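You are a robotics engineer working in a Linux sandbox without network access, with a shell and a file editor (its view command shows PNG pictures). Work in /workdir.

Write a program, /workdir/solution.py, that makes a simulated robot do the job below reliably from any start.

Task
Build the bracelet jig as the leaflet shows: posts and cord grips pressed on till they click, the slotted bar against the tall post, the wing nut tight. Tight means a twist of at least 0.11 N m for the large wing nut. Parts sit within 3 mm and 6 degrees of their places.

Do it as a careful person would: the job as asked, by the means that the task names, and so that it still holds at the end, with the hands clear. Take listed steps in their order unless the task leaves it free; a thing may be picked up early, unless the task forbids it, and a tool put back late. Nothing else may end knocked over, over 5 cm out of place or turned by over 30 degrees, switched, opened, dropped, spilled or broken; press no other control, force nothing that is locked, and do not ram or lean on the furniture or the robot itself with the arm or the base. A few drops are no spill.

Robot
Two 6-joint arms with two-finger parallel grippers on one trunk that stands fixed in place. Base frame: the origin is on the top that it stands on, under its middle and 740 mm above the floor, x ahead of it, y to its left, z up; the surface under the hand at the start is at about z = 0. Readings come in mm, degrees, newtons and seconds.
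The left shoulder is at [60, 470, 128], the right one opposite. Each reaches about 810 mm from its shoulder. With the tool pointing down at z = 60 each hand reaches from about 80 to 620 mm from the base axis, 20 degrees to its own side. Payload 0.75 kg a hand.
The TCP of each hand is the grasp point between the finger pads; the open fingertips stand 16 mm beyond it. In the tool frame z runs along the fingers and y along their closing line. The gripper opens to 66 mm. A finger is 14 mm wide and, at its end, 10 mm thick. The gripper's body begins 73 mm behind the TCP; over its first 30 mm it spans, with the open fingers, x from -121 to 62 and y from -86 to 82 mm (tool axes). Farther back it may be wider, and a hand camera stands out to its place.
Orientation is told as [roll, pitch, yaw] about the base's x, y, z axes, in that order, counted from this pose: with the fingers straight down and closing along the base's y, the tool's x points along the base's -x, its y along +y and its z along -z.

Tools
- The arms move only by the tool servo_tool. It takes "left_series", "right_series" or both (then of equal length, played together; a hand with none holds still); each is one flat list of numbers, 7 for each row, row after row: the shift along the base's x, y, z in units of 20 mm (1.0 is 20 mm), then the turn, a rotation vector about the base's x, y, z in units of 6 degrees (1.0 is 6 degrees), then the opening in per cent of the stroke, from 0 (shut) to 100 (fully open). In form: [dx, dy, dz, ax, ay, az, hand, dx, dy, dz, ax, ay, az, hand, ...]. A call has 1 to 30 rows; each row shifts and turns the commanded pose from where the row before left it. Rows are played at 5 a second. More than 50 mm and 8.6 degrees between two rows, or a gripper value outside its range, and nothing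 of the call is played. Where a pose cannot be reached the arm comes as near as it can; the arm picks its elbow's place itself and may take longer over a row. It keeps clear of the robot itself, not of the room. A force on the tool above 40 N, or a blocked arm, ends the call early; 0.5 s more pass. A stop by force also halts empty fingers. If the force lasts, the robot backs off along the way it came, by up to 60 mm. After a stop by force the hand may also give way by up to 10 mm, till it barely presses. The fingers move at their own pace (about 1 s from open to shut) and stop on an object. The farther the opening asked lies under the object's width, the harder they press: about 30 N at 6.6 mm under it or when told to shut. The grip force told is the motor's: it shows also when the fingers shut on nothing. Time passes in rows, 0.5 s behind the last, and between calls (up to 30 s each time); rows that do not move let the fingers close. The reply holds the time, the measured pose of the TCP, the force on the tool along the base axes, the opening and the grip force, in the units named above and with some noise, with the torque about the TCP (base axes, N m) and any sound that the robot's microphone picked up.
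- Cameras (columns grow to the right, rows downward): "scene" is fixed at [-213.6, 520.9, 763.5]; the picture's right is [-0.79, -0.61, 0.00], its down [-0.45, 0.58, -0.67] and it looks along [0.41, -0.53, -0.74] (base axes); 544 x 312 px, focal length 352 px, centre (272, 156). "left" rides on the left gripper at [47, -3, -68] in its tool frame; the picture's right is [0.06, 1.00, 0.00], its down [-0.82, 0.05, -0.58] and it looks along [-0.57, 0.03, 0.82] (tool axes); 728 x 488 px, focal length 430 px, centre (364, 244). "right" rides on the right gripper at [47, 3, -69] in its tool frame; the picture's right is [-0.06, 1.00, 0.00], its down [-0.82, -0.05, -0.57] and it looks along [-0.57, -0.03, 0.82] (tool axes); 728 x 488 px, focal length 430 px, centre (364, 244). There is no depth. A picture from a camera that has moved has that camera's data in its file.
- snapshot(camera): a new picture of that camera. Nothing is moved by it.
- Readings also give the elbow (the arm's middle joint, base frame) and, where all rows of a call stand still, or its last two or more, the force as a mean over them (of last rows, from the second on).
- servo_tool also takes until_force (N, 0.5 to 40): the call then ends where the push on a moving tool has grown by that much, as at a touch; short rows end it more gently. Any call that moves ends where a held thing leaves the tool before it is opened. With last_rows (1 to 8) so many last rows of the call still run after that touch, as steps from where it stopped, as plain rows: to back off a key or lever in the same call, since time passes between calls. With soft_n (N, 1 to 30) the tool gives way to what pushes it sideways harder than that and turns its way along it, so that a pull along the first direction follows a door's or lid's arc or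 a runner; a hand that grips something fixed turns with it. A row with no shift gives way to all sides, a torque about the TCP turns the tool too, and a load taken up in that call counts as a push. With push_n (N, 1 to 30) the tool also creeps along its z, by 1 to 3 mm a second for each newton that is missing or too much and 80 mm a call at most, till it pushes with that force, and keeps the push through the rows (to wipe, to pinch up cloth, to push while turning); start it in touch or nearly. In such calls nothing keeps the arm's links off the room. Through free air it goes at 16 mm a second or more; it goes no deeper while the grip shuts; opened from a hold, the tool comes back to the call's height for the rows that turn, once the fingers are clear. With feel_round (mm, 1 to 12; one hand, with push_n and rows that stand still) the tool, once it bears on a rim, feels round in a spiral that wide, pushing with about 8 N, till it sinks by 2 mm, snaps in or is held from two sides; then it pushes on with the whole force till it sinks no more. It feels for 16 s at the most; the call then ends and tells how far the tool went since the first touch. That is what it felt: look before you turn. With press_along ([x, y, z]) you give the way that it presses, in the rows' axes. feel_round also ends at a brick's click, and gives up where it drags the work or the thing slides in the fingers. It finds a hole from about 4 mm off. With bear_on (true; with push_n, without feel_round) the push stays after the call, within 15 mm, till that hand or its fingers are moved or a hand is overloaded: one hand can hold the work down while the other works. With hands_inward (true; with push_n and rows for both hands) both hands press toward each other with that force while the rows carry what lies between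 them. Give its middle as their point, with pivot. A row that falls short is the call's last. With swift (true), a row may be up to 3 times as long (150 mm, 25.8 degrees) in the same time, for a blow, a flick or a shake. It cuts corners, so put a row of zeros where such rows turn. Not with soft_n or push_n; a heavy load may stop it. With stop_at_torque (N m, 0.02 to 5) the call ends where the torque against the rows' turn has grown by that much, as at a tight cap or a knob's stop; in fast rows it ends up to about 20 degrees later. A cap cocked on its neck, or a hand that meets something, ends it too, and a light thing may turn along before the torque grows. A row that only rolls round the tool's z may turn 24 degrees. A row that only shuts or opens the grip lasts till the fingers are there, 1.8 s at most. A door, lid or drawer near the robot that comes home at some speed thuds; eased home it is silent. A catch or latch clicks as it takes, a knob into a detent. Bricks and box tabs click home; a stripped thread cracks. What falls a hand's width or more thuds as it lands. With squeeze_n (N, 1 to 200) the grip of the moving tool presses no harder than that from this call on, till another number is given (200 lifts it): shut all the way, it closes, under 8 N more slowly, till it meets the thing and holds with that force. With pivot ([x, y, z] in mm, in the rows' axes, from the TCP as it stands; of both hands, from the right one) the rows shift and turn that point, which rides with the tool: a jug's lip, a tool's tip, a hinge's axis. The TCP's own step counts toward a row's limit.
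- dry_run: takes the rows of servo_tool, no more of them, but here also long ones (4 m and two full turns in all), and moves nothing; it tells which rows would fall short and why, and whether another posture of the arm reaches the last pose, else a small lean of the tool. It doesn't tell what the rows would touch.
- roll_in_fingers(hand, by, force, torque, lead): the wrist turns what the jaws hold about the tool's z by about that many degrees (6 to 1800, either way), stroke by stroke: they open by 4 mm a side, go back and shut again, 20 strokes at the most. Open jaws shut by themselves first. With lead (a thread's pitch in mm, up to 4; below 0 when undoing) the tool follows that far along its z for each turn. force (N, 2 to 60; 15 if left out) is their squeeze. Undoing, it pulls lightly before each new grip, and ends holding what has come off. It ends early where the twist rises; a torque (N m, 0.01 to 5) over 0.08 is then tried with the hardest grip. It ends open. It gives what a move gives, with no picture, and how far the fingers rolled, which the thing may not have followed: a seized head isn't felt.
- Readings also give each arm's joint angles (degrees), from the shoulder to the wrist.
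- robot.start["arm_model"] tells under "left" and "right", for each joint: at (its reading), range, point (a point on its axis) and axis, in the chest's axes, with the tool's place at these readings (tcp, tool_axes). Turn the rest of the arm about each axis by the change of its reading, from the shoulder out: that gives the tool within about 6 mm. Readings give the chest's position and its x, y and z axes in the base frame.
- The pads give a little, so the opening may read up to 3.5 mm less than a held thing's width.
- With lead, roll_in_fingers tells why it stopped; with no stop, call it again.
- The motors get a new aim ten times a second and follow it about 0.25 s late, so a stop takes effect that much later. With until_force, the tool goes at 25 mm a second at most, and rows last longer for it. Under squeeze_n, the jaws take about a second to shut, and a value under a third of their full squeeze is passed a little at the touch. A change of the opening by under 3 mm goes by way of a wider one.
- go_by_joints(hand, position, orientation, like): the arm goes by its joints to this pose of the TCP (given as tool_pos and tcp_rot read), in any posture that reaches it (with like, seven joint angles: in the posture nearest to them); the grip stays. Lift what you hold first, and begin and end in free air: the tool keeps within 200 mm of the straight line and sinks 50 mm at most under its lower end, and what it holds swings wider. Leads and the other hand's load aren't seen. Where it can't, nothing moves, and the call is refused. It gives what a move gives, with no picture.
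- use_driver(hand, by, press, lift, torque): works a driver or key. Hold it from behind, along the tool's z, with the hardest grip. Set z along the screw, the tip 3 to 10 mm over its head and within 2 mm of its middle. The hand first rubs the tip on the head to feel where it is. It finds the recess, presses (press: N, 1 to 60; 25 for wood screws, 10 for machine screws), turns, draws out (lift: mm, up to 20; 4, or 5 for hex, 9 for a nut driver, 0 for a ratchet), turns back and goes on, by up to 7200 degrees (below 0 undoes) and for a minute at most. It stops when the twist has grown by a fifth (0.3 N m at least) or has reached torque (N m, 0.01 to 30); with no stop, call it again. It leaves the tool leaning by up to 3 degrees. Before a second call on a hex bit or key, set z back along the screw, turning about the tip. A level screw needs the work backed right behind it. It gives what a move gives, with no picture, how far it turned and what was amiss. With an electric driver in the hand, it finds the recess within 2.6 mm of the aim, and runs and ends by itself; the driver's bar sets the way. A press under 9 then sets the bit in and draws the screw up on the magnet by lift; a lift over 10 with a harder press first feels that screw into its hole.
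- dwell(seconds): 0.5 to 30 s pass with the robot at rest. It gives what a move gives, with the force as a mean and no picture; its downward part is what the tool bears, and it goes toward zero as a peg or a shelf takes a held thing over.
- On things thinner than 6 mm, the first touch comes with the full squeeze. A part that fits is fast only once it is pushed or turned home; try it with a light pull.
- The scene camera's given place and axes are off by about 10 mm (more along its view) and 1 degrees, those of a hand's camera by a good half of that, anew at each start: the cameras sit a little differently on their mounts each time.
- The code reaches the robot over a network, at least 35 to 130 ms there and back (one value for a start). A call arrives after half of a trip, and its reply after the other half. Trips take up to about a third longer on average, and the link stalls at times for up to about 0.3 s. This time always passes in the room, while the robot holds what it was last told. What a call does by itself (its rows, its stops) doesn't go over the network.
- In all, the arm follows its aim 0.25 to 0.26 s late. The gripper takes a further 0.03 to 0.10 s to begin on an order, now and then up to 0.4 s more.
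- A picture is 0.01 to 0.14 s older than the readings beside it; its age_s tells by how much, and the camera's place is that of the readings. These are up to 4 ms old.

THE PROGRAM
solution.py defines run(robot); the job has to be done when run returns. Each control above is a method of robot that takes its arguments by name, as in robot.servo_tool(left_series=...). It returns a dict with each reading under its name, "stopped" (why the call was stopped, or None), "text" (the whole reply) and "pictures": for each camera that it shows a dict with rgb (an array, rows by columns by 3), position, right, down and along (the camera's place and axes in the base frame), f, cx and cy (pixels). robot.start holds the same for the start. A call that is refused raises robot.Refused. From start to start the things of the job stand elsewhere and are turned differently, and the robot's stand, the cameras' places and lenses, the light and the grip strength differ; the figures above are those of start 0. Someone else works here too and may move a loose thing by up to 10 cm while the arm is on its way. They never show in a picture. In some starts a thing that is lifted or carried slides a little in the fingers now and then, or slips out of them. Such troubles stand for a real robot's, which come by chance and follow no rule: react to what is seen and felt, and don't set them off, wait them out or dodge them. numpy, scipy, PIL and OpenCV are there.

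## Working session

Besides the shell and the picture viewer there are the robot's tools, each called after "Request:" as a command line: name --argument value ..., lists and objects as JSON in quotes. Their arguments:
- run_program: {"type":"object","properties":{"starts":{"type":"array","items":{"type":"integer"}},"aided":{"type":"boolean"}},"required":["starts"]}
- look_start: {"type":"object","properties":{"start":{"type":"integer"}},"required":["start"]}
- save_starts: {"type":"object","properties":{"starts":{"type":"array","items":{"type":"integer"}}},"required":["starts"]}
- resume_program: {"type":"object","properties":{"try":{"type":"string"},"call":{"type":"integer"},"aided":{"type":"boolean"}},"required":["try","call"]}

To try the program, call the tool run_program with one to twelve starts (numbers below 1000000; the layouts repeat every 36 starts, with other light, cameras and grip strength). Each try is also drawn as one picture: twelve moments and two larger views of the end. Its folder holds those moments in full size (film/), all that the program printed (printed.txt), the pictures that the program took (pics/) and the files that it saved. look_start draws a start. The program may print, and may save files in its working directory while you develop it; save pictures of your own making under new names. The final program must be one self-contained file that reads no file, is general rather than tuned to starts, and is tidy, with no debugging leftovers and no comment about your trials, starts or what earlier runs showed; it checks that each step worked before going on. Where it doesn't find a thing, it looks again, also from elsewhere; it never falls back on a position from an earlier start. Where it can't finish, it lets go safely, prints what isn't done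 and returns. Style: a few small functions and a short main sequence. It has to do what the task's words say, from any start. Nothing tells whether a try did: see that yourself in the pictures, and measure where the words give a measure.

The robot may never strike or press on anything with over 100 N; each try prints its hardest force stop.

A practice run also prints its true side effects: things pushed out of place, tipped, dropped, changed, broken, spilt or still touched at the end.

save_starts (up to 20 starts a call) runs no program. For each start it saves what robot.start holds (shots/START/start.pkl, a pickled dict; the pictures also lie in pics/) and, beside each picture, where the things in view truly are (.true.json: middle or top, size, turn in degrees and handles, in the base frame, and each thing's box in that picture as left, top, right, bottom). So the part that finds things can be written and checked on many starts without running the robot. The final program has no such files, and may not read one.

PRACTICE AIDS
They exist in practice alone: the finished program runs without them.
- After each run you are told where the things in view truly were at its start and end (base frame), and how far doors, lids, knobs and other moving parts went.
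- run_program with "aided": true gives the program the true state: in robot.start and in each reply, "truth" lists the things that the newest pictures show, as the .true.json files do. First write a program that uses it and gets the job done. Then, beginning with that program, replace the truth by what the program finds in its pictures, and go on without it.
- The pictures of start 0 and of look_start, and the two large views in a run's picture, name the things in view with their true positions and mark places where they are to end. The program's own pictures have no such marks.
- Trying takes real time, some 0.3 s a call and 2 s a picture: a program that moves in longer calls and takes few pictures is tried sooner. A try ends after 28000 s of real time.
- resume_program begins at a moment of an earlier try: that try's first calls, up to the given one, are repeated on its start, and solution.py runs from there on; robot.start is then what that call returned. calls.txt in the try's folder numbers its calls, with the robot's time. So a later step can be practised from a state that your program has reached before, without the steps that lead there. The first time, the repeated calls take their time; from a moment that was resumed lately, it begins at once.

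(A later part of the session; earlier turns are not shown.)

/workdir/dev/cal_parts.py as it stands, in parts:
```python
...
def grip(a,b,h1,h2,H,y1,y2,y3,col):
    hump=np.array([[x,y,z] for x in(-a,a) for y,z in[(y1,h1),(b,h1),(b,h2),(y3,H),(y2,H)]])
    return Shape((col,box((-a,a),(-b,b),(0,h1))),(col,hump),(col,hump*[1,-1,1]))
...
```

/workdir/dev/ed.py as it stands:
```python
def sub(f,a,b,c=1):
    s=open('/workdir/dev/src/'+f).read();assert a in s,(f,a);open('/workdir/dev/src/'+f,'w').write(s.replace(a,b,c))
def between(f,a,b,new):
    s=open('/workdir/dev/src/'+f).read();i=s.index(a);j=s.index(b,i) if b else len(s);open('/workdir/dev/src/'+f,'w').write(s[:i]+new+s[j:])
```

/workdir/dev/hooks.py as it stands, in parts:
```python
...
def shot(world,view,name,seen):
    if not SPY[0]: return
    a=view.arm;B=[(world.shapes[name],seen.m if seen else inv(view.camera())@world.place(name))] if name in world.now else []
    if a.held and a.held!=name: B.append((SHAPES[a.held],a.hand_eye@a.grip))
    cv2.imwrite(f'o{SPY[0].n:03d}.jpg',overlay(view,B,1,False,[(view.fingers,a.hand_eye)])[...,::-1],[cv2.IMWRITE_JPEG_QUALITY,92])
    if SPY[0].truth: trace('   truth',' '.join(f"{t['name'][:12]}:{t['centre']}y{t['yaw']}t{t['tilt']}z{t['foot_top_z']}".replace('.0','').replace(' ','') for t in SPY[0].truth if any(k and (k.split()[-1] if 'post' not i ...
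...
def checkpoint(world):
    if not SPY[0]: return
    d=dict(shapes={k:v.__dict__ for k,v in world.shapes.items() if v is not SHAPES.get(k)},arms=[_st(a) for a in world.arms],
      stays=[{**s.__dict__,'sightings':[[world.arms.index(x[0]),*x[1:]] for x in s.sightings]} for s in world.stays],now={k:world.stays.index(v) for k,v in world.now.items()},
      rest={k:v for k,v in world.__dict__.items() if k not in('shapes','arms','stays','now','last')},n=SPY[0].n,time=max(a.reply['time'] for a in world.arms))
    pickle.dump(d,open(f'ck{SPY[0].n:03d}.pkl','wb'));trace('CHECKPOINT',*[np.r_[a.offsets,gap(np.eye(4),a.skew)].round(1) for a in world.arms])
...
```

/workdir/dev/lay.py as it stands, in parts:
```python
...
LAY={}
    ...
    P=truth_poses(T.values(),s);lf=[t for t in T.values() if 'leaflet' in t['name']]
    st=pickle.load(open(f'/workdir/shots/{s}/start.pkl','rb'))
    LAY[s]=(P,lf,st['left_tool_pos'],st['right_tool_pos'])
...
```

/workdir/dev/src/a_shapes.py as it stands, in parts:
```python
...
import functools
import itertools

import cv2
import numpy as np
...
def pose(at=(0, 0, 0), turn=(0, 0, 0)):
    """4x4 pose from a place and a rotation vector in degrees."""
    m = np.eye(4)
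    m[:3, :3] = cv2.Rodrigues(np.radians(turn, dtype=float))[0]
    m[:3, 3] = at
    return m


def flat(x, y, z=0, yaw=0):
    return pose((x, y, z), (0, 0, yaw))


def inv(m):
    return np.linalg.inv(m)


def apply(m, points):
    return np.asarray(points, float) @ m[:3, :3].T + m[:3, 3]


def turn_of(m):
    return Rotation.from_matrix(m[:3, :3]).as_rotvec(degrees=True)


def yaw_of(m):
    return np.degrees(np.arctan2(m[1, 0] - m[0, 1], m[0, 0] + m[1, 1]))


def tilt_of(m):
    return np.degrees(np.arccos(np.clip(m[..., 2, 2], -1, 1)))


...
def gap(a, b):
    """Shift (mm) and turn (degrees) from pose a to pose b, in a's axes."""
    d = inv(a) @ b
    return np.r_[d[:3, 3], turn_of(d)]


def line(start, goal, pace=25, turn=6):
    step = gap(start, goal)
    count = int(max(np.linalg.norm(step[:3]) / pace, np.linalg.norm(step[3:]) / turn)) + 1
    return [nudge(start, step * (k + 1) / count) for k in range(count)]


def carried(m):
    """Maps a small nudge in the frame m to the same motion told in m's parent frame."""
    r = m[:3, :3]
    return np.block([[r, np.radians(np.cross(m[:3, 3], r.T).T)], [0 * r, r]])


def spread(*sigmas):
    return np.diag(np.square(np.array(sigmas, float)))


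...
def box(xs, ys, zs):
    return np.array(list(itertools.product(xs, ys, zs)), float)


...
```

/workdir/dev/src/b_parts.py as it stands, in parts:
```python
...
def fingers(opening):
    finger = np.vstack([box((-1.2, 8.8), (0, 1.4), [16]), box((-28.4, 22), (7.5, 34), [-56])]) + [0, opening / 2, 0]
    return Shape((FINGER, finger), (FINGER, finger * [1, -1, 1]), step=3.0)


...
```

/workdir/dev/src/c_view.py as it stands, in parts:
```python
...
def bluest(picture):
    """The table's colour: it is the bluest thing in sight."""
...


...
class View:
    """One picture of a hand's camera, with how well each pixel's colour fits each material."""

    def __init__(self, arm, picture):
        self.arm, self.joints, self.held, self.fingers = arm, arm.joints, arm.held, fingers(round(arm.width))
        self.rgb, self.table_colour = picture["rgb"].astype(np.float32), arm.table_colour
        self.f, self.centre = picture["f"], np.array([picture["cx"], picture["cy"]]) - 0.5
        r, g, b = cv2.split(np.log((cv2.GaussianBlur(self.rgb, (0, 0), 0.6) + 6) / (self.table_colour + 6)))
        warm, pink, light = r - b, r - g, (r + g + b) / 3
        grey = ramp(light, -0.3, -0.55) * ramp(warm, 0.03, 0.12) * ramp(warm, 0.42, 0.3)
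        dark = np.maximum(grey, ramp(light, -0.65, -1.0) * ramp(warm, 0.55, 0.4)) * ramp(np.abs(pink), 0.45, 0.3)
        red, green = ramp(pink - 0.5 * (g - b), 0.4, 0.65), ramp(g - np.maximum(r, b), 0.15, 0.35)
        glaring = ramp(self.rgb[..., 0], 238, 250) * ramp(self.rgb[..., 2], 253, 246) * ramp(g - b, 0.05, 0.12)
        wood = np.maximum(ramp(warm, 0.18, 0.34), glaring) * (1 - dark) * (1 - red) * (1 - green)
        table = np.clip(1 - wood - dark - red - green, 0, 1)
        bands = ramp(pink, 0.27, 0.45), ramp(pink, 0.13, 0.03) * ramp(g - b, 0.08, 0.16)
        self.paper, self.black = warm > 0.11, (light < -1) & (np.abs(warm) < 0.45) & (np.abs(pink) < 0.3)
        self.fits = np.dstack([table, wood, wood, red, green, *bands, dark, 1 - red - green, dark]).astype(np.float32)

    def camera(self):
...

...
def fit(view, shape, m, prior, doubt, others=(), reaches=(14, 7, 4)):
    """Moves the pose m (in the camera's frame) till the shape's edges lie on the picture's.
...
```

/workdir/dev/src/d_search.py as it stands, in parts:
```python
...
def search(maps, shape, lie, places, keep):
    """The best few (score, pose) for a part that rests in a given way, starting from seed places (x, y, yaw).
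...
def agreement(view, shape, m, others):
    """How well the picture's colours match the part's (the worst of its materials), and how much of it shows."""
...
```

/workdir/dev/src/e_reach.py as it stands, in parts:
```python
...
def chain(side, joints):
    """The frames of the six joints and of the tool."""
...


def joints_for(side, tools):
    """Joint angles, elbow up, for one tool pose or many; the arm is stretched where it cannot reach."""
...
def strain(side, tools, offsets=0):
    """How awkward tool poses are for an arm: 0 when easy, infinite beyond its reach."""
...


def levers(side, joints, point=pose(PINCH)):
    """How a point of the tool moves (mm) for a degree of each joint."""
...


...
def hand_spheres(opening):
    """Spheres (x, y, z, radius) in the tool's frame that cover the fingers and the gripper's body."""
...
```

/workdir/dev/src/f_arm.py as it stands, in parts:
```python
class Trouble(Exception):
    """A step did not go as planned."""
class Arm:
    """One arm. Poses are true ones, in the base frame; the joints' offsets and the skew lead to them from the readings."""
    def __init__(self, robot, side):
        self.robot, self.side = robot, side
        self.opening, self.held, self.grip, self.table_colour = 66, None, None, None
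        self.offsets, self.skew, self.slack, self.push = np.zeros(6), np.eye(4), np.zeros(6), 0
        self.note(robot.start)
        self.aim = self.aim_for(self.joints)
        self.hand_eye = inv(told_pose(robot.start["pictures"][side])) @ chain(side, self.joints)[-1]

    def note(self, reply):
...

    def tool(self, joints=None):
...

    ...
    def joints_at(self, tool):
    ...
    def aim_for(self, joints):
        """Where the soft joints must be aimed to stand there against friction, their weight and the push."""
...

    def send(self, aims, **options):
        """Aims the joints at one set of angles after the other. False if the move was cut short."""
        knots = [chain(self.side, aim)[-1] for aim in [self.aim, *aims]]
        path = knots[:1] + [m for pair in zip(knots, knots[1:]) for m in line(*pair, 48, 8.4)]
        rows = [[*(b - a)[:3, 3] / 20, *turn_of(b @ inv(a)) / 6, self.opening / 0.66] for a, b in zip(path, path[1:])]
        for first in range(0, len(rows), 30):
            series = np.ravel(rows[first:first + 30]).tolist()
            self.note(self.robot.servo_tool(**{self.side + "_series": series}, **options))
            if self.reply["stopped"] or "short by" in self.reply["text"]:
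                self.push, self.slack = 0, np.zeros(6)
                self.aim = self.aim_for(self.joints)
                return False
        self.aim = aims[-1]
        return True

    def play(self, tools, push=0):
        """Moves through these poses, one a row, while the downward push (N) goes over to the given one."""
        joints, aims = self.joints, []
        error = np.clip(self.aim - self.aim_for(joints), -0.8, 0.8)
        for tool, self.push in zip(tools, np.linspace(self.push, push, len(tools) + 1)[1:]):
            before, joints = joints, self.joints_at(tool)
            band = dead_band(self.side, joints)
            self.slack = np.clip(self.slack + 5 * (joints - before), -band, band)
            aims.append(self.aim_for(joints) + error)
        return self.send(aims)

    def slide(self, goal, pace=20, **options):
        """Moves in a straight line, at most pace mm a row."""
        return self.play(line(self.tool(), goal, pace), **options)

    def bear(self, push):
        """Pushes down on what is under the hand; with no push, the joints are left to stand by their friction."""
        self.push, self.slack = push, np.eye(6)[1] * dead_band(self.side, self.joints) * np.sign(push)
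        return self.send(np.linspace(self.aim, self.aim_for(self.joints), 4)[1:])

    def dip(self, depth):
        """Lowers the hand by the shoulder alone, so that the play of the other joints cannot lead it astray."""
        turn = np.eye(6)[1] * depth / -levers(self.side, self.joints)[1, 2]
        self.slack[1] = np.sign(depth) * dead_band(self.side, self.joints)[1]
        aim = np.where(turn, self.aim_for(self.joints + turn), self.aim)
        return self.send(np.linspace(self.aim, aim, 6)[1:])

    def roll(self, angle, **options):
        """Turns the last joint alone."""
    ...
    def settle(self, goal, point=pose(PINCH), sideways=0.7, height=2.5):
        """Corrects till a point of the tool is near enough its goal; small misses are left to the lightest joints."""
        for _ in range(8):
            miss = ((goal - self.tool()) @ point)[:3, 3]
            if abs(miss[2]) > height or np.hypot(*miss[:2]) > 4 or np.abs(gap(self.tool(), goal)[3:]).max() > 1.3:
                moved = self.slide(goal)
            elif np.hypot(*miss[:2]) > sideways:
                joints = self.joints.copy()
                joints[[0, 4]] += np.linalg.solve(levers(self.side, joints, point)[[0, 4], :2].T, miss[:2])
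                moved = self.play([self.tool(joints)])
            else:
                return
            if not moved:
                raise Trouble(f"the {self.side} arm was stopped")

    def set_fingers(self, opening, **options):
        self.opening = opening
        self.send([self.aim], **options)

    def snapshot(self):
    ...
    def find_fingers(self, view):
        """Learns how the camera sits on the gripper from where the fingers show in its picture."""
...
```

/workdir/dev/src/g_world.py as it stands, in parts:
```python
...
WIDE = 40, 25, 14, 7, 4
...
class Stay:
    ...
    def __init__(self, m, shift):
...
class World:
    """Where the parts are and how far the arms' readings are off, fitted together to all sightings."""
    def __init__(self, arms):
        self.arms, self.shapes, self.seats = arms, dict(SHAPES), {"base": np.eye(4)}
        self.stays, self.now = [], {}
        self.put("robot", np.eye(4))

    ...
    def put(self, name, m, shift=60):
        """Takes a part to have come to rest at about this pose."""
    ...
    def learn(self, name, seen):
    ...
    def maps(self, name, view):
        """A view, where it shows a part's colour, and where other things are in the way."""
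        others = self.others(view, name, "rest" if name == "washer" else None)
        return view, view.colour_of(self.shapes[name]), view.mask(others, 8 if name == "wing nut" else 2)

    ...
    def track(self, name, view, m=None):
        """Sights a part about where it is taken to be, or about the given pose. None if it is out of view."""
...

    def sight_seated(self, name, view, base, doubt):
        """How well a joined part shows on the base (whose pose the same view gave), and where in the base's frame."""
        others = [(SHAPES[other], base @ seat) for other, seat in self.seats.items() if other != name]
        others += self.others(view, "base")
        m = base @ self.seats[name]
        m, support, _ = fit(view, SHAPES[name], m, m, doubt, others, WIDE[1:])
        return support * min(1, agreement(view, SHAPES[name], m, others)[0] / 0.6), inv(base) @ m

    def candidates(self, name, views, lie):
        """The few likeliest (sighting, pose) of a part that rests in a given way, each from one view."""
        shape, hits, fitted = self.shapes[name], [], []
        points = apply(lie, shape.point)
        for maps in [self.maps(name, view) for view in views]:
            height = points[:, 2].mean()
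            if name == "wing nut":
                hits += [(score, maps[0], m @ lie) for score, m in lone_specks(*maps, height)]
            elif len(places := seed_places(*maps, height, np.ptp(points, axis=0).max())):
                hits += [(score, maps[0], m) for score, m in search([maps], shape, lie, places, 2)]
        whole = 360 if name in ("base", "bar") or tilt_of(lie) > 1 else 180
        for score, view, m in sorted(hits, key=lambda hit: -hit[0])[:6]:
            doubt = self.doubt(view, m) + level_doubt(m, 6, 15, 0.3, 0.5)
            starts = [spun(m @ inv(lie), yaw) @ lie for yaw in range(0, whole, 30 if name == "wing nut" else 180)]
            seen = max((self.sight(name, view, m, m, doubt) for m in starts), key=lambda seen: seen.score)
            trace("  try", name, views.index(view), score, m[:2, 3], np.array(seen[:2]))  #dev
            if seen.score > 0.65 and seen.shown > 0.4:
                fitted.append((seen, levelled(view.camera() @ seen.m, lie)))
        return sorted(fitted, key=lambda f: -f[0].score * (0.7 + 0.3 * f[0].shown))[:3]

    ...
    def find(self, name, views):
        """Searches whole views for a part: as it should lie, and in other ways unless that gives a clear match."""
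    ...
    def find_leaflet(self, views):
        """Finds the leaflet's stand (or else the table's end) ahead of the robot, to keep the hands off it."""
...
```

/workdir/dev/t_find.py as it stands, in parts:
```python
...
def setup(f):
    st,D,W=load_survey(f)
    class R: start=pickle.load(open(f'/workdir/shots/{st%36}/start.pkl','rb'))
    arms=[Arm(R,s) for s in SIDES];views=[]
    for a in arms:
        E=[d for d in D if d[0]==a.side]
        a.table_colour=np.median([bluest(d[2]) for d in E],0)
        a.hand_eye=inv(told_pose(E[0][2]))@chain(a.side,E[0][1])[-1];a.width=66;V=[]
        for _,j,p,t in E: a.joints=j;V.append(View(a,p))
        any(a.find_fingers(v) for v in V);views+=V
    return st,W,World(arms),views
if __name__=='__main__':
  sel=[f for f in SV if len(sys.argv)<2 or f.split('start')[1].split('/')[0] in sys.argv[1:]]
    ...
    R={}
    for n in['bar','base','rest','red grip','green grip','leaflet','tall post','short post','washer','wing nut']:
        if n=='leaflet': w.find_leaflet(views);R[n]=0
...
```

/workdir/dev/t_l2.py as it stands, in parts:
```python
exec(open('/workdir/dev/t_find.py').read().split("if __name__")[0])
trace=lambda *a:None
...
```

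```bash
cd /workdir/dev; python3 - <<'E'
from ed import *
sub('a_shapes.py','import itertools\n','import itertools\nimport re\n')
# ---------------- arm
sub('f_arm.py','''        self.opening, self.held, self.grip, self.table_colour = 66, None, None, None
''','''        self.opening, self.held, self.grip, self.origin, self.table_colour, self.clicks = 66, None, None, None, None, 0
''')
between('f_arm.py','    def send(self','    def play(self','''    def send(self, aims, **options):
        """Aims the joints at one set of angles after the other. False if a stop on torque ended the move."""
        knots = [chain(self.side, aim)[-1] for aim in [self.aim, *aims]]
        path = knots[:1] + [m for pair in zip(knots, knots[1:]) for m in line(*pair, 48, 8.4)]
        rows = [[*(b - a)[:3, 3] / 20, *turn_of(b @ inv(a)) / 6, self.opening / 0.66] for a, b in zip(path, path[1:])]
        for first in range(0, len(rows), 30):
            series = np.ravel(rows[first:first + 30]).tolist()
            self.note(self.robot.servo_tool(**{self.side + "_series": series}, **options))
            self.clicks += len(re.findall("heard.*(?:snap|click)", self.reply["text"]))
            if short := re.search(r"row (\\d+).*short by", self.reply["text"]):
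                self.aim = joints_for(self.side, path[first + int(short[1])])
                raise Trouble(f"the {self.side} arm fell short")
            if self.reply["stopped"]:
                self.push, self.slack = 0, np.zeros(6)
                self.aim = self.aim_for(self.joints)
                if "torque grew" in self.reply["text"]:
                    return False
                raise Trouble(f"the {self.side} arm was stopped: {self.reply['stopped']}")
        self.aim = aims[-1]
        return True

''')
sub('f_arm.py','''        return self.send(aims)

    def slide(self, goal, pace=20, **options):
        """Moves in a straight line, at most pace mm a row."""
        return self.play(line(self.tool(), goal, pace), **options)
''','''        self.send(aims)

    def slide(self, goal, pace=20):
        """Moves in a straight line, at most pace mm a row."""
        self.play(line(self.tool(), goal, pace))
''')
sub('f_arm.py','''    def play(self, tools, push=0):
        """Moves through these poses, one a row, while the downward push (N) goes over to the given one."""''','''    def play(self, tools):
        """Moves through these poses, one a row, and takes off any push on the way."""''')
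sub('f_arm.py','np.linspace(self.push, push, len(tools) + 1)','np.linspace(self.push, 0, len(tools) + 1)')
sub('f_arm.py','return self.send(np.linspace(self.aim, self.aim_for(self.joints), 4)[1:])','self.send(np.linspace(self.aim, self.aim_for(self.joints), 4)[1:])')
sub('f_arm.py','return self.send(np.linspace(self.aim, aim, 6)[1:])','self.send(np.linspace(self.aim, aim, 6)[1:])')
sub('f_arm.py','moved = self.slide(goal)','self.slide(goal)')
sub('f_arm.py','moved = self.play([self.tool(joints)])','self.play([self.tool(joints)])')
sub('f_arm.py','''            if not moved:
                raise Trouble(f"the {self.side} arm was stopped")
''','')
sub('f_arm.py','''    def set_fingers(self, opening, **options):
        self.opening = opening
        self.send([self.aim], **options)
''','''    def set_fingers(self, opening):
        self.opening = min(opening, 66)
        self.send([self.aim])

    def twist(self):
        return self.reply[self.side + "_torque"][2]
''')
# ---------------- world
sub('g_world.py','''        self.stays, self.now = [], {}
''','''        self.stays, self.now, self.done, self.tried = [], {}, [], collections.Counter()
''')
between('g_world.py','    def sight_seated','    def candidates','''    def sight_seated(self, name, base, starts, doubt):
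        """How well a part shows on the base, in the picture of a sighting of that, and where in the base's frame."""
        view, shape, tries = base.view, SHAPES[name], []
        others = [(SHAPES[other], base.m @ seat) for other, seat in self.seats.items() if other != name]
        others += self.others(view, "base", name)
        for start in starts:
            m, support, _ = fit(view, shape, base.m @ start, base.m @ start, doubt, others, WIDE[1:])
            tries.append((support * min(1, agreement(view, shape, m, others)[0] / 0.6), inv(base.m) @ m))
        return max(tries, key=lambda t: t[0])

''')
E
cat > src/h_plan.py <<'E'


SEATS = {"tall post": flat(-95, 0, 29.8), "bar": flat(9, 0, 29.8), "washer": flat(42, 0, 40.6), "wing nut": flat(42, 0, 43.6),
         "short post": flat(95, 0, 40.6), "red grip": flat(-95, 0, 77.8), "green grip": flat(95, 0, 77.6)}
HOLDS = {"base": [((0, 0, 22), 0, 42)], "bar": [((x, 0, 9.5), 0, 42) for x in (8, -12)],
         "tall post": [((0, 0, 46), 90, 18), ((0, 0, 46), 0, 42)], "short post": [((0, 0, 35), 90, 18), ((0, 0, 35), 0, 42)],
         "red grip": [((0, 0, 11), 90, 24.4), ((0, 0, 11), 0, 49)], "green grip": [((0, 0, 11), 90, 24.4), ((0, 0, 11), 0, 49)],
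         "washer": [((0, 0, 3.5), yaw, 22) for yaw in range(0, 180, 20)], "wing nut": [((0, 0, 10), 90, 33)]}
HUB = pose((0, 0, 9)) @ DOWN @ inv(pose((0.5, 0, 10)))
SWEEP = np.array([(92 * np.cos(a), 92 * np.sin(a), -108, 36) for a in np.radians(range(0, 360, 20))])
RELAY = 4
Grasp = collections.namedtuple("Grasp", "tool width fitting")


def grasps_for(name):
    """The ways to hold a part; only those from above serve for fitting it, the others for setting it upright."""
    pinch, most = (pose((1, 0, 10)), 0) if name == "wing nut" else (pose(PINCH), 20)
    leans = range(-20, 21, 10) if name in ("base", "bar", "washer") else range(-180, 180, 10)
    return [Grasp(pose(at, (0, 0, yaw + flip)) @ pose(turn=(0, lean, 0)) @ DOWN @ inv(pinch), width, abs(lean) <= most)
            for at, yaw, width in HOLDS[name] for flip in (0, 180) for lean in leans]


GRASPS = {name: grasps_for(name) for name in HOLDS}


def seats_for(name):
    """The seat of a part in the base's frame, in each turn that is as good as the others."""
    step = {"bar": 360, "washer": 30, "wing nut": 30}.get(name, 180)
    return np.array([SEATS[name] @ flat(0, 0, 0, yaw) for yaw in range(0, 360, step)])


def lifted(m, height):
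    return pose((0, 0, height)) @ m


def clearance(world, tools, spheres, *spared):
    """For each tool pose, the least gap between spheres that ride with the tool and the things on the table."""
    centres = (spheres[:, :3] @ np.swapaxes(tools[:, :3, :3], 1, 2) + tools[:, None, :3, 3]).reshape(-1, 3)
    least = np.full(len(centres), np.inf)
    for name in set(world.now) - set(spared):
        local = apply(inv(world.place(name)), centres).T
        for q in world.shapes[name].hulls:
            least = np.minimum(least, (q[:, :3] @ local + q[:, 3:]).max(0))
    return (least.reshape(len(tools), -1) - spheres[:, 3]).min(1)


def outline_spheres(name):
    points = SHAPES[name].point
    points = points[np.unique(points // 9 @ [1, 100, 10000], return_index=True)[1]]
    return np.c_[points, np.full(len(points), 2)]


def grasp_costs(world, arm, name, places, fitting=False):
    """How hard it is to hold a part at each of many places (rows) with each of its grasps (columns)."""
    costs = np.full((len(places), len(GRASPS[name])), np.inf)
    for k, grasp in enumerate(GRASPS[name]):
        tools, spheres = places @ grasp.tool, hand_spheres(min(grasp.width + 16, 66))
        lean = 180 - tilt_of(tools)
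        i = np.flatnonzero((lean < 60) & ((tools[:, 2, :3] @ spheres[8:, :3].T + tools[:, 2, 3:] - spheres[8:, 3]).min(1) > 2))
        if len(i) and (grasp.fitting or not fitting):
            cost = strain(arm.side, tools[i], arm.offsets) + strain(arm.side, lifted(tools[i], 50), arm.offsets)
            if fitting and name == "wing nut":
                cost += strain(arm.side, tools[i] @ flat(0, 0, 0, 100), arm.offsets)
            i, cost = i[np.isfinite(cost)], cost[np.isfinite(cost)]
            if len(i):
                room = clearance(world, tools[i], spheres, name, "base" if fitting else name)
                cost += np.where(room < 0, np.inf, np.maximum(2 - room / 10, 0) ** 2) + (lean[i] / 25) ** 2
                costs[i, k] = cost + grasp.width / 100 + 0.4 * world.tried[name, arm.side, k]
    return costs


def transfer_costs(world, name, starts, goals, fitting=False):
    """How hard it is to take a part from a start to a goal, by start, goal, arm and grasp."""
    return np.stack([grasp_costs(world, arm, name, starts)[:, None] + grasp_costs(world, arm, name, goals, fitting)
                     for arm in world.arms], 2)


def free_spots(world, name, lie, turn):
    """Poses on the table at which a part would stand clear of everything, and the cost of how tight they are."""
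    spots = np.array([flat(x, y, 0, yaw) @ lie for x, y, yaw in box(range(110, 311, 25), range(-210, 211, 30), range(0, 360, turn))])
    outline = outline_spheres(name)
    spots = spots[(spots[:, 0, :3] @ outline[:, :3].T + spots[:, 0, 3:]).max(1) < 345]
    room = clearance(world, spots, outline, name)
    return spots[room > 14], (np.maximum(50 - room[room > 14], 0) / 25) ** 2


def workplace_costs(world, bases, names):
    """For each place of the base, how hard it is to fit the named parts on it there."""
    total = np.zeros(len(bases))
    for name in set(names) - {"washer"}:
        seats = seats_for(name)[::3 if name == "wing nut" else 1]
        places = (bases[:, None] @ seats).reshape(-1, 4, 4)
        costs = [grasp_costs(world, arm, name, places, True) + np.minimum(grasp_costs(world, arm, name, world.place(name)[None])
                 if name in world.now else 0, RELAY) for arm in world.arms]
        total += np.min(costs, (0, 2)).reshape(len(bases), -1).min(1)
    if "wing nut" in names:
        room = clearance(world, bases @ SEATS["wing nut"] @ HUB, SWEEP, "base")
        total += np.where(room < 8, np.inf, np.maximum(2.5 - room / 12, 0) ** 2)
    return total


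def swing(arm, start, goal):
    """Poses along which the joints turn evenly."""
    a, b = joints_for(arm.side, start), joints_for(arm.side, goal)
    knots = [chain(arm.side, a + (b - a) * t)[-1] for t in np.linspace(0, 1, int(np.abs(b - a).max() / 5) + 2)]
    return [m for pair in zip(knots, knots[1:]) for m in line(*pair, 30)]


def travel(world, arm, goal):
    """Goes up, over and down to a pose, no higher than it takes to clear everything."""
    spheres = hand_spheres(max(arm.width, arm.opening))
    if arm.held:
        outline = outline_spheres(arm.held)
        spheres = np.vstack([spheres, np.c_[apply(arm.grip, outline[:, :3]), outline[:, 3]]])
    start, routes = arm.tool(), []
    for height in np.arange(min(start[2, 3], goal[2, 3]), 300, 20):
        up, over = (lifted(m, max(height - m[2, 3], 0)) for m in (start, goal))
        if not routes or np.isfinite(strain(arm.side, np.array([up, over]), arm.offsets)).all():
            across = np.array(swing(arm, up, over))
            floor = (across[:, 2, :3] @ spheres[:, :3].T + across[:, 2, 3:] - spheres[:, 3]).min()
            room = min(clearance(world, across, spheres).min(), floor, 18)
            routes.append((room, line(start, up) + list(across) + line(over, goal)))
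            if room == 18:
                break
    room, route = max(routes, key=lambda r: r[0])
    trace("travel", arm.side, goal[:3, 3], room)  #dev
    if room < 3:
        raise Trouble(f"the {arm.side} arm has no free way")
    arm.play(route)


def park(world, arm):
    home = flat(260, 470 * SIDES[arm.side], 240) @ DOWN
    if np.linalg.norm(gap(arm.tool(), home)[:3]) > 70:
        travel(world, arm, home)


def take_turn(world, arm):
    """Gets the other arm out of this one's way."""
    park(world, world.arms[1 - world.arms.index(arm)])
E
cat > src/i_steps.py <<'E'


LOOKOUTS = (200, 65, 0, 20), (200, 340, 0, 20), (115, 300, -50, 10), (145, 205, 140, 10), (145, 35, 140, 10)
LOOSE = "bar", "base", "rest", "red grip", "green grip", "tall post", "short post", "washer", "wing nut"


def look_around(world, arm, shift):
    """Views of one arm's half of the table, from lookouts moved by shift."""
    side, shots = SIDES[arm.side], []
    take_turn(world, arm)
    for x, y, yaw, pitch in np.add(LOOKOUTS, shift):
        travel(world, arm, flat(x, y * side, 240, yaw * side) @ pose(turn=(0, pitch, 0)) @ DOWN)
        shots.append((arm.joints, arm.snapshot()))
    first = arm.table_colour is None
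    if first:
        arm.table_colour = np.median([bluest(picture) for _, picture in shots], axis=0)
    views = [View(arm, joints, picture) for joints, picture in shots]
    if first:
        any(arm.find_fingers(view) for view in views)
    return views


def still_there(world, name, views):
    """Whether the views bear out where a part is taken to be."""
    sightings = [seen for view in views if (seen := world.track(name, view)) and seen.shown > 0.6]
    good = [seen for seen in sightings if seen.score > 0.8]
    if len(good) * 2 <= len(sightings):
        return False
    world.put(name, world.place(name), 15)
    for seen in good:
        world.learn(name, seen)
    return True


def survey(world):
    """Looks over the table, anew from other lookouts if need be, till every loose part is found."""
    views, missing = [], [name for name in LOOSE if name == "base" or name not in world.seats]
    for shift in (0, 0, 0, 0), (45, -30, 25, -5), (-10, 45, -20, 0):
        views += [view for arm in world.arms for view in look_around(world, arm, shift)]
        unsure = [name for name in missing if name not in world.now or not still_there(world, name, views)]
        for name in unsure:
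            world.now.pop(name, None)
        for name in unsure:
            if name == "wing nut" and "leaflet" not in world.now:
                world.find_leaflet(views)
            world.find(name, views)
            trace("found", name, name in world.now and np.r_[world.place(name)[:3, 3], yaw_of(world.place(name)), tilt_of(world.place(name))], world.rated)  #dev
        missing = [name for name in missing if name not in world.now and name != "rest"]
        if not missing:
            return
    raise Trouble("not found: " + ", ".join(missing))


def check_hold(world, arm, view):
    """Finds out how the held part sits in the fingers by now."""
    m, about_pinch = arm.hand_eye @ arm.grip, carried(inv(arm.grip) @ pose(PINCH))
    doubt = about_pinch @ spread(2, 0.5, 2, 1, 4, 1.5) @ about_pinch.T
    others = world.others(view, arm.held)
    seen, support, _ = fit(view, SHAPES[arm.held], m, m, doubt, others, WIDE[1:])
    if support < 0.75:
        seen, support, _ = max((seen, support, 0), fit(view, SHAPES[arm.held], m, m, 9 * doubt, others, (60, *WIDE)), key=lambda f: f[1])
    trace("held", arm.held, support, gap(m, seen))  #dev
    if arm.width < 5 or support < 0.45:
        raise Trouble(f"the {arm.held} slipped")
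    arm.grip = inv(arm.hand_eye) @ seen


def look(world, arm, name):
    """Takes a picture, checks what the hand holds in it, and sights a part. None if that is out of view."""
    view = View(arm, arm.joints, arm.snapshot())
    if arm.held:
        check_hold(world, arm, view)
    seen = name and world.track(name, view)
    trace("look", name, seen and (np.array(seen[:2]), gap(inv(view.camera()) @ world.place(name), seen.m)))  #dev
    shot(world, view, name, seen)  #dev
    if seen:
        if seen.score < 0.6:
            raise Trouble(f"the {name} is not where it was")
        miss = gap(inv(view.camera()) @ world.place(name), seen.m)
        if np.linalg.norm(miss[:3]) > 8 or np.linalg.norm(miss[3:]) > 6:
            world.put(name, world.place(name), 30)
        world.learn(name, seen)
    return seen


def pick(world, name, arm, k):
    """Takes a part with its k-th grasp and lifts it a little."""
    grasp = GRASPS[name][k]
    world.tried[name, arm.side, k] += 1
    take_turn(world, arm)
    arm.opening = min(grasp.width + 16, 66)
    travel(world, arm, lifted(world.place(name) @ grasp.tool, 70))
    for height, sideways, slack in (25, 2, 5), (0, 1, 1.3):
        if not look(world, arm, name) or np.isinf(grasp_costs(world, arm, name, world.place(name)[None])[0, k]):
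            raise Trouble(f"the {name} cannot be taken as planned")
        goal = lifted(world.place(name) @ grasp.tool, height)
        tips = apply(goal, fingers(grasp.width).point)[:, 2].min()
        arm.settle(lifted(goal, max(-tips, 0)), sideways=sideways, height=slack)
    arm.set_fingers(0)
    trace("grip", arm.width, gap(goal, arm.tool()))  #dev
    if not -4 < arm.width - grasp.width < 1.5:
        raise Trouble(f"the fingers did not close on the {name} as they should")
    arm.held, arm.origin = name, world.now.pop(name).m
    arm.grip = inv(arm.tool()) @ arm.origin
    arm.grip[1, 3] = inv(grasp.tool)[1, 3]
    arm.slide(lifted(arm.tool(), 25))


def let_go(arm):
    arm.held = None
    arm.set_fingers(arm.width + 15)
    arm.slide(lifted(arm.tool(), 45))


def set_down(world, arm, place):
    name = arm.held
    arm.settle(lifted(place @ inv(arm.grip), 6), arm.grip, sideways=3)
    arm.slide(lifted(place @ inv(arm.grip), -2.5), pace=3)
    let_go(arm)
    world.put(name, place, 15)


def shift(world, name, place):
    """Moves a part to another place on the table."""
    costs = transfer_costs(world, name, world.place(name)[None], place[None])[0, 0]
    side, k = np.unravel_index(costs.argmin(), costs.shape)
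    arm = world.arms[side]
    trace("shift", name, arm.side, k, costs.min(), place[:3, 3], yaw_of(place), tilt_of(place))  #dev
    pick(world, name, arm, k)
    look(world, arm, None)
    travel(world, arm, lifted(place @ inv(arm.grip), 25))
    look(world, arm, None)
    set_down(world, arm, place)
    look(world, arm, name)
    checkpoint(world)  #dev


def stopover(world, name, goals):
    """The place on the table from which a part is best taken on to one of the goals, and the cost of both legs."""
    here, best = world.place(name), (np.inf, None)
    for lie in LIES[name] if tilt_of(here) > 120 else [np.eye(4)]:
        spots, tight = free_spots(world, name, lie, 30)
        if len(spots):
            there = transfer_costs(world, name, here[None], spots).min((0, 2, 3))
            onward = np.min([(grasp_costs(world, arm, name, spots) + grasp_costs(world, arm, name, goals, True).min(0)).min(1)
                             for arm in world.arms], 0)
            costs = tight + there + np.minimum(onward, 30 + tilt_of(lie) / 3 + np.abs(spots[:, 1, 3]) / 50)
            best = min(best, (costs.min(), spots[costs.argmin()]), key=lambda b: b[0])
    return best


def fetch(world, name, seats):
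    """Picks a part up for one of its seats; where that takes the other hand or another hold, it is set down first."""
    for _ in range(4):
        goals = world.place("base") @ seats
        costs = transfer_costs(world, name, world.place(name)[None], goals, True)[0]
        cost, place = stopover(world, name, goals) if costs.min() > RELAY else (np.inf, None)
        trace("fetch", name, costs.min(), cost)  #dev
        if cost + RELAY < costs.min():
            shift(world, name, place)
        elif np.isfinite(costs.min()):
            seat, side, k = np.unravel_index(costs.argmin(), costs.shape)
            trace("option", name, world.arms[side].side, k, GRASPS[name][k].width, tilt_of(GRASPS[name][k].tool))  #dev
            pick(world, name, world.arms[side], k)
            return world.arms[side], seats[seat]
    raise Trouble(f"no way to bring the {name} to its seat")


def place_base(world, names):
    """Moves the base to where the named parts can be fitted on it, unless it stands about as well already."""
    here = world.place("base")
    cost = workplace_costs(world, here[None], names)[0]
    spots, tight = free_spots(world, "base", np.eye(4), 15)
    costs = tight + transfer_costs(world, "base", here[None], spots).min((0, 2, 3)) + RELAY
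    spots, costs = spots[costs < cost], costs[costs < cost]
    if len(spots):
        costs += workplace_costs(world, spots, names)
        trace("workplace", cost, costs.min(), len(spots))  #dev
        if costs.min() < cost:
            shift(world, "base", spots[costs.argmin()])


def line_up(world, arm, seat, height, drop=0):
    """Brings the held part over a seat told in the base's frame, so that a dip by drop leaves it at the given height."""
    for looks in range(5):
        look(world, arm, "base")
        goal = world.place("base") @ seat @ inv(arm.grip)
        lever = levers(arm.side, arm.joints, arm.grip)[1]
        hover = pose(lever / lever[2] * drop) @ lifted(goal, height)
        miss = gap(hover @ arm.grip, arm.tool() @ arm.grip)
        trace("miss", miss)  #dev
        if np.hypot(*miss[:2]) < 0.7 + 0.1 * looks and -2.5 < miss[2] < 3.5 and np.abs(miss[3:]).max() < 2:
            break
        if np.hypot(*miss[:2]) > 10:
            arm.slide(lifted(hover, 15))
        arm.settle(hover, arm.grip)
        arm.bear(0)
    return goal


def carry_over(world, arm, seat, height):
    look(world, arm, None)
    over = lifted(world.place("base") @ seat @ inv(arm.grip), height)
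    if arm.held == "bar":
        over = min((over @ flat(0, y) for y in (-50, 50)),
                   key=lambda m: strain(arm.side, m) - min(clearance(world, m[None], hand_spheres(42)), 40) / 20)
    travel(world, arm, over)


def enter(world, arm, seat, entry, depth=2):
    """Lowers the held part onto its pegs, whose tops stand this high over the seat, till it has sunk below them."""
    carry_over(world, arm, seat, entry + 24)
    for _ in range(7):
        goal = line_up(world, arm, seat, entry, 5)
        before = ((arm.tool() - goal) @ arm.grip)[:3, 3]
        arm.dip(before[2] - entry + 6)
        after = ((arm.tool() - goal) @ arm.grip)[:3, 3]
        trace("enter", before, after)  #dev
        if after[2] < entry - depth:
            return goal
        arm.dip(-8)
        world.put("base", world.place("base"), 3)
    raise Trouble(f"the {arm.held} did not go onto its seat")


def join(world, name, seat):
    world.join(name, seat)
    world.put("base", world.place("base"), 4)


def check_seated(world, arm, name):
    """Looks whether a part that was just let go sits on its seat."""
    join(world, name, SEATS[name])
    base = look(world, arm, "base")
    score, seat = world.sight_seated(name, base, [SEATS[name]], spread(2, 2, 2, 2, 2, 3)) if base else (0, np.eye(4))
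    miss = gap(SEATS[name], seat)
    trace("SEATED", name, score, miss)  #dev
    if score < 0.6:
        world.join(name, None)
        raise Trouble(f"the {name} is not on its seat")


def press_on(world, name):
    """Presses a post onto its dowels, or a cord grip onto its post, till it clicks."""
    arm, seat = fetch(world, name, seats_for(name))
    clicks = arm.clicks
    goal = enter(world, arm, seat, 12 if "post" in name else 10)
    arm.slide(lifted(arm.tool(), (goal - arm.tool())[2, 3]), pace=3)
    for push in 14, 22, 30:
        if push == 14 or arm.clicks == clicks:
            arm.bear(push)
            trace("press", name, push, arm.clicks - clicks, ((arm.tool() - goal) @ arm.grip)[:3, 3])  #dev
    arm.bear(0)
    let_go(arm)
    check_seated(world, arm, name)


def lay_bar(world, name):
    """Lays the bar over the two pins, a little off the tall post, and slides it up against that."""
    arm, seat = fetch(world, name, seats_for(name) @ flat(5, 0))
    carry_over(world, arm, seat, 48)
    goal = line_up(world, arm, seat, 28)
    arm.slide(lifted(goal, 4), pace=3)
    look(world, arm, "base")
    goal = world.place("base") @ seat @ flat(-8, 0) @ inv(arm.grip)
    arm.slide(lifted(goal, 4), pace=2)
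    arm.slide(lifted(goal, -1), pace=2)
    let_go(arm)
    check_seated(world, arm, name)


def lay_washer(world, name):
    arm, seat = fetch(world, name, seats_for(name))
    carry_over(world, arm, seat, 37)
    goal = line_up(world, arm, seat, 17)
    arm.slide(lifted(goal, 4), pace=3)
    let_go(arm)
    check_seated(world, arm, name)


def start_nut(world, name):
    """Sets the nut, held by its wing tips, on the stud and gives it a first quarter turn."""
    arm, seat = fetch(world, name, seats_for(name))
    goal = enter(world, arm, seat, 10, 1.5)
    arm.roll(90, stop_at_torque=0.1)
    seat = inv(goal @ arm.grip @ inv(seat)) @ arm.tool() @ arm.grip
    arm.held = None
    join(world, name, flat(42, 0, seat[2, 3], yaw_of(seat)))
    return arm


def grip_hub(world, arm):
    """Opens, turns the wrist back, and takes the nut anew by its hub. Gives how high the nut stands over its seat."""
    name = "wing nut"
    arm.bear(0)
    arm.set_fingers(48)
    arm.roll(-50 - arm.joints[5])
    world.put("base", world.place("base"), 5)
    base = look(world, arm, "base")
    starts = [world.seats[name] @ flat(0, 0, 0, yaw) for yaw in range(0, 180, 20)]
    score, seat = world.sight_seated(name, base, starts, spread(0.3, 0.3, 2, 0.5, 0.5, 12)) if base else (0, None)
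    trace("nut", score, base and (round(seat[2, 3] - 43.6, 1), round(yaw_of(seat)), round(yaw_of(world.place("base")), 1)))  #dev
    if score < 0.65:
        world.join(name, None)
        raise Trouble("the wing nut is not on the stud")
    height = seat[2, 3] - SEATS[name][2, 3]
    world.join(name, SEATS[name] @ flat(0, 0, max(height, 0), yaw_of(seat)))
    goals = [world.place("base") @ SEATS[name] @ flat(0, 0, max(height + 1, 1), yaw_of(seat) + flip) @ HUB for flip in (0, 180)]
    goal = min(goals, key=lambda goal: abs(arm.joints_at(goal)[5] + 65))
    arm.roll(arm.joints_at(goal)[5] - arm.joints[5])
    arm.settle(goal, pose((0, 0, 10)), sideways=1, height=1.6)
    arm.set_fingers(0)
    trace("hub", arm.width, gap(goal, arm.tool()))  #dev
    if not 8 < arm.width < 16:
        raise Trouble("the fingers missed the nut's hub")
    arm.bear(10)
    return height


def tighten(arm):
    """Turns on in small steps and gives the twist that was reached."""
    twists = []
    while len(twists) < 18 and max(twists, default=0) < 0.27:
        arm.roll(3.5)
        twists.append(arm.twist())
    trace("twists", np.array(twists))  #dev
    return max(twists)


def screw_on(world, name):
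    """Runs the nut down stroke by stroke, pushing so that the jig cannot turn along, and tightens it."""
    arm, down = start_nut(world, name), False
    for _ in range(30):
        height = grip_hub(world, arm)
        if not down:
            down = not arm.roll(150 - arm.joints[5], stop_at_torque=0.08)
        elif (twist := tighten(arm)) > 0.22 and height < 1.5:
            arm.bear(0)
            arm.set_fingers(48)
            arm.slide(lifted(arm.tool(), 45))
            return
        else:
            down = twist > 0.13
    raise Trouble("the wing nut did not get tight")


def free_hands(world):
    """After a mishap: puts back what a hand still holds and draws the hands up."""
    for arm in world.arms:
        if arm.held and arm.width > 5:
            try:
                arm.slide(lifted(arm.tool(), 15))
                travel(world, arm, lifted(arm.origin @ inv(arm.grip), 25))
                set_down(world, arm, arm.origin)
            except Trouble as trouble:
                print(trouble)
        if arm.tool()[2, 3] < 150 or arm.held:
            arm.bear(0)
            let_go(arm)
        arm.set_fingers(66)


STEPS = {"tall post": press_on, "bar": lay_bar, "washer": lay_washer, "wing nut": screw_on,
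         "short post": press_on, "red grip": press_on, "green grip": press_on}


def build(world):
    """Takes up the job from where it stands."""
    free_hands(world)
    survey(world)
    checkpoint(world)  #dev
    place_base(world, [name for name in STEPS if name not in world.done])
    for name, step in STEPS.items():
        if name not in world.done:
            step(world, name)
            world.done.append(name)
            checkpoint(world)  #dev
    for arm in world.arms:
        park(world, arm)


def run(robot):
    robot = SPY[0] = Spy(robot)  #dev
    world = World([Arm(robot, side) for side in SIDES])
    for _ in range(4):
        try:
            build(world)
            return print("The jig is built.")
        except Trouble as trouble:
            trace("TROUBLE", trouble)  #dev
            print(trouble)
    print("Not done:", ", ".join(name for name in STEPS if name not in world.done))
E
python3 - <<'E'
from ed import *
sub('c_view.py','''    def __init__(self, arm, picture):
        self.arm, self.joints, self.held, self.fingers = arm, arm.joints,''','''    def __init__(self, arm, joints, picture):
        self.arm, self.joints, self.held, self.fingers = arm, joints,''')
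s=open('t_find.py').read().replace("V.append(View(a,p))","V.append(View(a,j,p))");open('t_find.py','w').write(s)
E
cat > t_plan.py <<'E'
exec(open('/workdir/dev/lay.py').read().split("if __name__")[0])
trace=lambda *a:None
def world_of(s):
    class R: start=pickle.load(open(f'/workdir/shots/{s}/start.pkl','rb'))
    w=World([Arm(R,x) for x in SIDES]);P=dict(LAY[s][0]);sg=-1 if s in(7,23) else 1
    P.setdefault('leaflet',flat(435 if s in(7,23) else 480,0,0,-90))
    if 'washer' not in P and 'rest' in P: P['washer']=P['rest']@flat(-27,0,15.7)
    for n,d in(('washer',flat(300,-330*sg,15.7)),('wing nut',flat(320,-260*sg)),('short post',flat(20,200*sg)),('red grip',flat(100,350*sg))): P.setdefault(n,d)
    for n,m in P.items(): w.put(n,m)
    return w
if __name__=='__main__':
  for s in map(int,sys.argv[1:]):
    w=world_of(s);t0=time.time();out=[]
    def shift(world,name,place):
        c=transfer_costs(world,name,world.place(name)[None],place[None]).min()
        out.append(f'MV {name[:3]}({place[0,3]:.0f},{place[1,3]:.0f},{yaw_of(place):.0f}) {c:.1f}');world.put(name,place)
    def pick(world,name,arm,k): out.append(f'{arm.side[0]}{GRASPS[name][k].width:.0f}/{180-tilt_of(GRASPS[name][k].tool):.0f}')
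    def trace(*a):
        if a[0]=='workplace': out.append(f'wp {a[1]:.1f}>{a[2]:.1f} n{a[3]};')
        if a[0]=='fetch': out.append(f'{a[1][:3]}:{a[2]:.1f}')
    place_base(w,list(STEPS));t1=time.time()-t0
    for n in STEPS:
        try: fetch(w,n,seats_for(n))
        except Trouble as e: out.append('FAIL')
        w.now.pop(n);w.join(n,SEATS[n])
    print(s,*out,f'{t1:.0f}s {time.time()-t0:.0f}s',flush=True)
E
(python3 t_plan.py $(seq 0 17) > o1.txt & python3 t_plan.py $(seq 18 35) > o2.txt; wait); cat o1.txt o2.txt
```

```text
0 wp 13.5>11.4 n301; MV bas(260,60,-120) 0.9 tal:1.8 l18/20 bar:1.3 l42/10 was:2.3 r22/0 win:0.8 r33/0 sho:0.4 l18/0 red:1.2 l24/10 gre:0.5 r24/0 3s 4s
1 wp 6.0>10.2 n99; tal:0.8 r18/10 bar:1.1 l42/0 was:2.3 r22/0 win:0.7 r33/0 sho:0.5 r18/0 red:1.3 l24/10 gre:1.8 r49/10 3s 4s
2 wp inf>12.8 n361; MV bas(110,-30,-75) 1.4 tal:1.0 r18/10 bar:0.8 l42/0 was:2.3 r22/0 win:0.7 r33/0 sho:2.4 l42/20 red:1.1 l24/0 gre:0.5 r24/0 4s 5s
3 wp inf>19.2 n159; MV bas(260,60,-105) 3.0 tal:inf MV tal(310,0,180) 0.7 tal:0.6 l18/0 bar:1.2 l42/0 was:2.3 r22/0 win:1.6 r33/0 sho:0.7 l18/10 red:0.5 l24/0 gre:0.6 r24/0 3s 5s
4 wp 9.8>11.2 n163; tal:0.4 r18/0 bar:2.2 r42/20 was:2.3 r22/0 win:0.7 r33/0 sho:0.8 r42/0 red:inf MV red(285,0,60) 0.5 red:0.5 r24/0 gre:2.1 r24/20 3s 6s
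5 wp 9.4>10.1 n830; tal:inf MV tal(285,0,120) 0.4 tal:0.4 l18/0 bar:1.2 r42/10 was:2.5 r22/0 win:1.4 r33/0 sho:0.4 l18/0 red:0.5 l24/0 gre:0.7 r24/0 6s 9s
6 wp inf>13.0 n304; MV bas(185,-30,180) 1.3 tal:0.4 r18/0 bar:0.8 l42/0 was:2.3 r22/0 win:inf win:inf win:inf win:inf FAIL sho:0.4 l18/0 red:0.9 l24/10 gre:0.5 r24/0 3s 9s
7 wp 6.4>17.8 n6; tal:0.4 r18/0 bar:1.4 l42/0 was:2.3 l22/0 win:0.8 l33/0 sho:1.0 r18/10 red:1.0 r24/10 gre:0.7 l24/0 2s 3s
8 wp inf>14.3 n63; MV bas(135,90,-90) 1.5 tal:1.6 l18/20 bar:1.2 l42/0 was:2.3 r22/0 win:inf MV win(235,0,60) 2.2 win:0.7 l33/0 sho:0.4 l18/0 red:1.3 l49/10 gre:0.9 r24/10 3s 5s
9 wp 6.2>9.6 n38; tal:1.5 l18/10 bar:2.1 l42/10 was:2.3 r22/0 win:0.7 r33/0 sho:0.6 l18/0 red:0.5 l24/0 gre:0.7 r24/0 2s 3s
10 tal:0.4 r18/0 bar:0.9 l42/0 was:2.3 r22/0 win:0.7 r33/0 sho:1.0 l18/10 red:0.6 l24/0 gre:0.8 r24/10 2s 3s
11 wp 17.6>19.4 n264; tal:0.4 r18/0 bar:5.2 r42/20 was:2.3 r22/0 win:inf win:inf win:inf win:inf FAIL sho:4.7 MV sho(235,0,0) 0.4 sho:0.4 r18/0 red:3.4 l24/10 gre:1.3 r24/10 3s 13s
12 wp inf>17.0 n74; MV bas(135,150,-105) 2.0 tal:0.7 l18/10 bar:1.2 l42/0 was:3.6 r22/20 win:inf MV win(110,-30,-150) 4.1 win:0.7 l33/0 sho:0.7 l18/0 red:3.7 l24/0 gre:1.3 r49/10 2s 4s
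13 wp inf>12.7 n196; MV bas(110,-60,-105) 1.5 tal:0.4 r18/0 bar:inf MV bar(310,-30,90) 1.5 bar:0.8 r42/0 was:2.3 r22/0 win:0.7 r33/0 sho:3.1 r42/20 red:0.5 l24/0 gre:0.9 r24/10 3s 5s
14 wp 5.3>11.9 n6; tal:2.1 l42/20 bar:0.8 l42/0 was:2.5 r22/10 win:0.7 l33/0 sho:0.4 l18/0 red:1.3 l49/0 gre:0.5 r24/0 2s 3s
15 wp inf>12.4 n195; MV bas(135,90,-90) 1.5 tal:1.7 l18/20 bar:0.8 l42/0 was:2.3 r22/0 win:1.7 r33/0 sho:0.7 l18/10 red:1.4 l24/10 gre:0.5 r24/0 3s 4s
16 wp 14.7>9.7 n305; MV bas(185,30,-30) 1.2 tal:0.4 l18/0 bar:0.8 l42/0 was:2.3 r22/0 win:0.7 r33/0 sho:0.7 l18/10 red:0.5 l24/0 gre:0.6 r24/0 3s 4s
17 wp inf>10.1 n232; MV bas(160,-30,-135) 1.3 tal:0.8 r18/10 bar:2.1 r42/20 was:2.3 r22/0 win:0.7 r33/0 sho:1.2 r18/10 red:0.5 l24/0 gre:0.5 r24/0 3s 4s
18 wp inf>14.4 n160; MV bas(110,120,-75) 1.5 tal:1.3 l42/10 bar:1.2 l42/0 was:2.3 l22/0 win:3.0 r33/0 sho:0.4 l18/0 red:1.0 l24/10 gre:0.6 r24/0 3s 4s
19 wp inf>12.2 n806; MV bas(135,0,45) 1.2 tal:0.4 r18/0 bar:0.8 r42/0 was:2.3 r22/0 win:0.7 r33/0 sho:0.4 l18/0 red:1.7 l49/10 gre:1.9 r49/10 5s 6s
20 wp inf>10.9 n268; MV bas(210,-30,0) 1.5 tal:0.4 r18/0 bar:0.9 l42/0 was:2.3 r22/0 win:0.7 r33/0 sho:1.1 l18/10 red:0.5 l24/0 gre:0.5 r24/0 2s 3s
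21 wp inf>15.7 n100; MV bas(110,90,-60) 1.5 tal:5.2 l18/20 bar:2.3 l42/0 was:2.3 r22/0 win:3.6 r33/0 sho:1.0 l18/0 red:1.5 l49/0 gre:0.6 r24/0 2s 5s
22 wp 11.0>13.8 n391; tal:0.4 r18/0 bar:0.9 r42/0 was:2.3 r22/0 win:3.9 r33/0 sho:inf MV sho(210,0,0) 0.4 sho:0.4 r18/0 red:0.5 l24/0 gre:1.1 r24/10 4s 7s
23 wp 9.7>10.6 n565; tal:inf MV tal(260,30,150) 0.4 tal:0.7 r18/10 bar:1.3 l42/10 was:2.7 l22/10 win:2.3 l33/0 sho:0.4 r18/0 red:0.9 r24/10 gre:0.7 l24/0 4s 7s
24 wp 9.3>14.4 n138; tal:0.5 r18/0 bar:4.5 l42/20 was:2.3 r22/0 win:0.7 r33/0 sho:4.4 l42/20 red:0.6 l24/0 gre:0.5 r24/0 3s 8s
25 wp inf>12.9 n430; MV bas(110,-60,-90) 1.4 tal:0.5 r18/0 bar:0.8 r42/0 was:2.3 r22/0 win:2.6 r33/0 sho:2.5 r18/10 red:0.5 l24/0 gre:0.5 r24/0 4s 5s
26 wp inf>13.1 n180; MV bas(110,-30,-75) 1.4 tal:0.9 r18/10 bar:0.8 l42/0 was:2.3 r22/0 win:1.5 r33/0 sho:2.4 l42/20 red:0.5 l24/0 gre:0.5 r24/0 3s 4s
27 wp 8.8>10.9 n460; tal:0.4 r18/0 bar:2.2 l42/10 was:2.3 r22/0 win:0.7 r33/0 sho:inf MV sho(210,30,90) 0.4 sho:0.4 r18/0 red:0.5 l24/0 gre:0.9 r24/0 4s 7s
28 tal:1.9 r42/10 bar:3.5 l42/0 was:2.3 r22/0 win:1.2 r33/0 sho:2.1 l42/20 red:0.6 l24/0 gre:0.5 r24/0 2s 3s
29 wp inf>14.2 n308; MV bas(135,-120,-75) 1.5 tal:0.4 r18/0 bar:0.8 r42/0 was:2.3 r22/0 win:3.9 r33/0 sho:1.4 r18/10 red:0.5 l24/0 gre:1.8 r24/10 3s 4s
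30 wp inf>11.5 n211; MV bas(110,-90,-120) 1.5 tal:0.4 r18/0 bar:3.0 r42/20 was:2.3 r22/0 win:0.7 r33/0 sho:1.3 r42/10 red:0.5 l24/0 gre:1.1 r24/10 3s 4s
31 wp 10.0>12.8 n612; tal:1.0 r18/0 bar:0.8 l42/0 was:2.3 r22/0 win:2.3 r33/0 sho:3.3 l42/20 red:0.5 l24/0 gre:3.3 r24/10 4s 5s
32 wp inf>13.0 n278; MV bas(160,-60,15) 3.1 tal:0.4 r18/0 bar:2.2 r42/0 was:2.3 r22/0 win:0.7 r33/0 sho:0.7 l18/10 red:1.7 l24/10 gre:1.1 r24/10 3s 4s
33 wp inf>15.5 n129; MV bas(135,-90,75) 0.8 tal:0.4 r18/0 bar:1.7 l42/10 was:2.3 r22/0 win:inf win:inf win:inf win:inf FAIL sho:0.4 l18/0 red:2.3 r49/20 gre:0.5 r24/0 3s 8s
34 wp inf>12.5 n346; MV bas(185,-60,-15) 1.4 tal:0.4 r18/0 bar:3.1 r42/0 was:2.3 r22/0 win:0.7 r33/0 sho:2.4 l18/20 red:0.7 l24/0 gre:0.6 r24/0 4s 5s
35 wp inf>9.1 n311; MV bas(185,30,180) 0.9 tal:0.7 r18/10 bar:0.8 l42/0 was:2.3 r22/0 win:0.7 r33/0 sho:0.4 l18/0 red:0.5 l24/0 gre:0.6 r24/0 4s 5s
```

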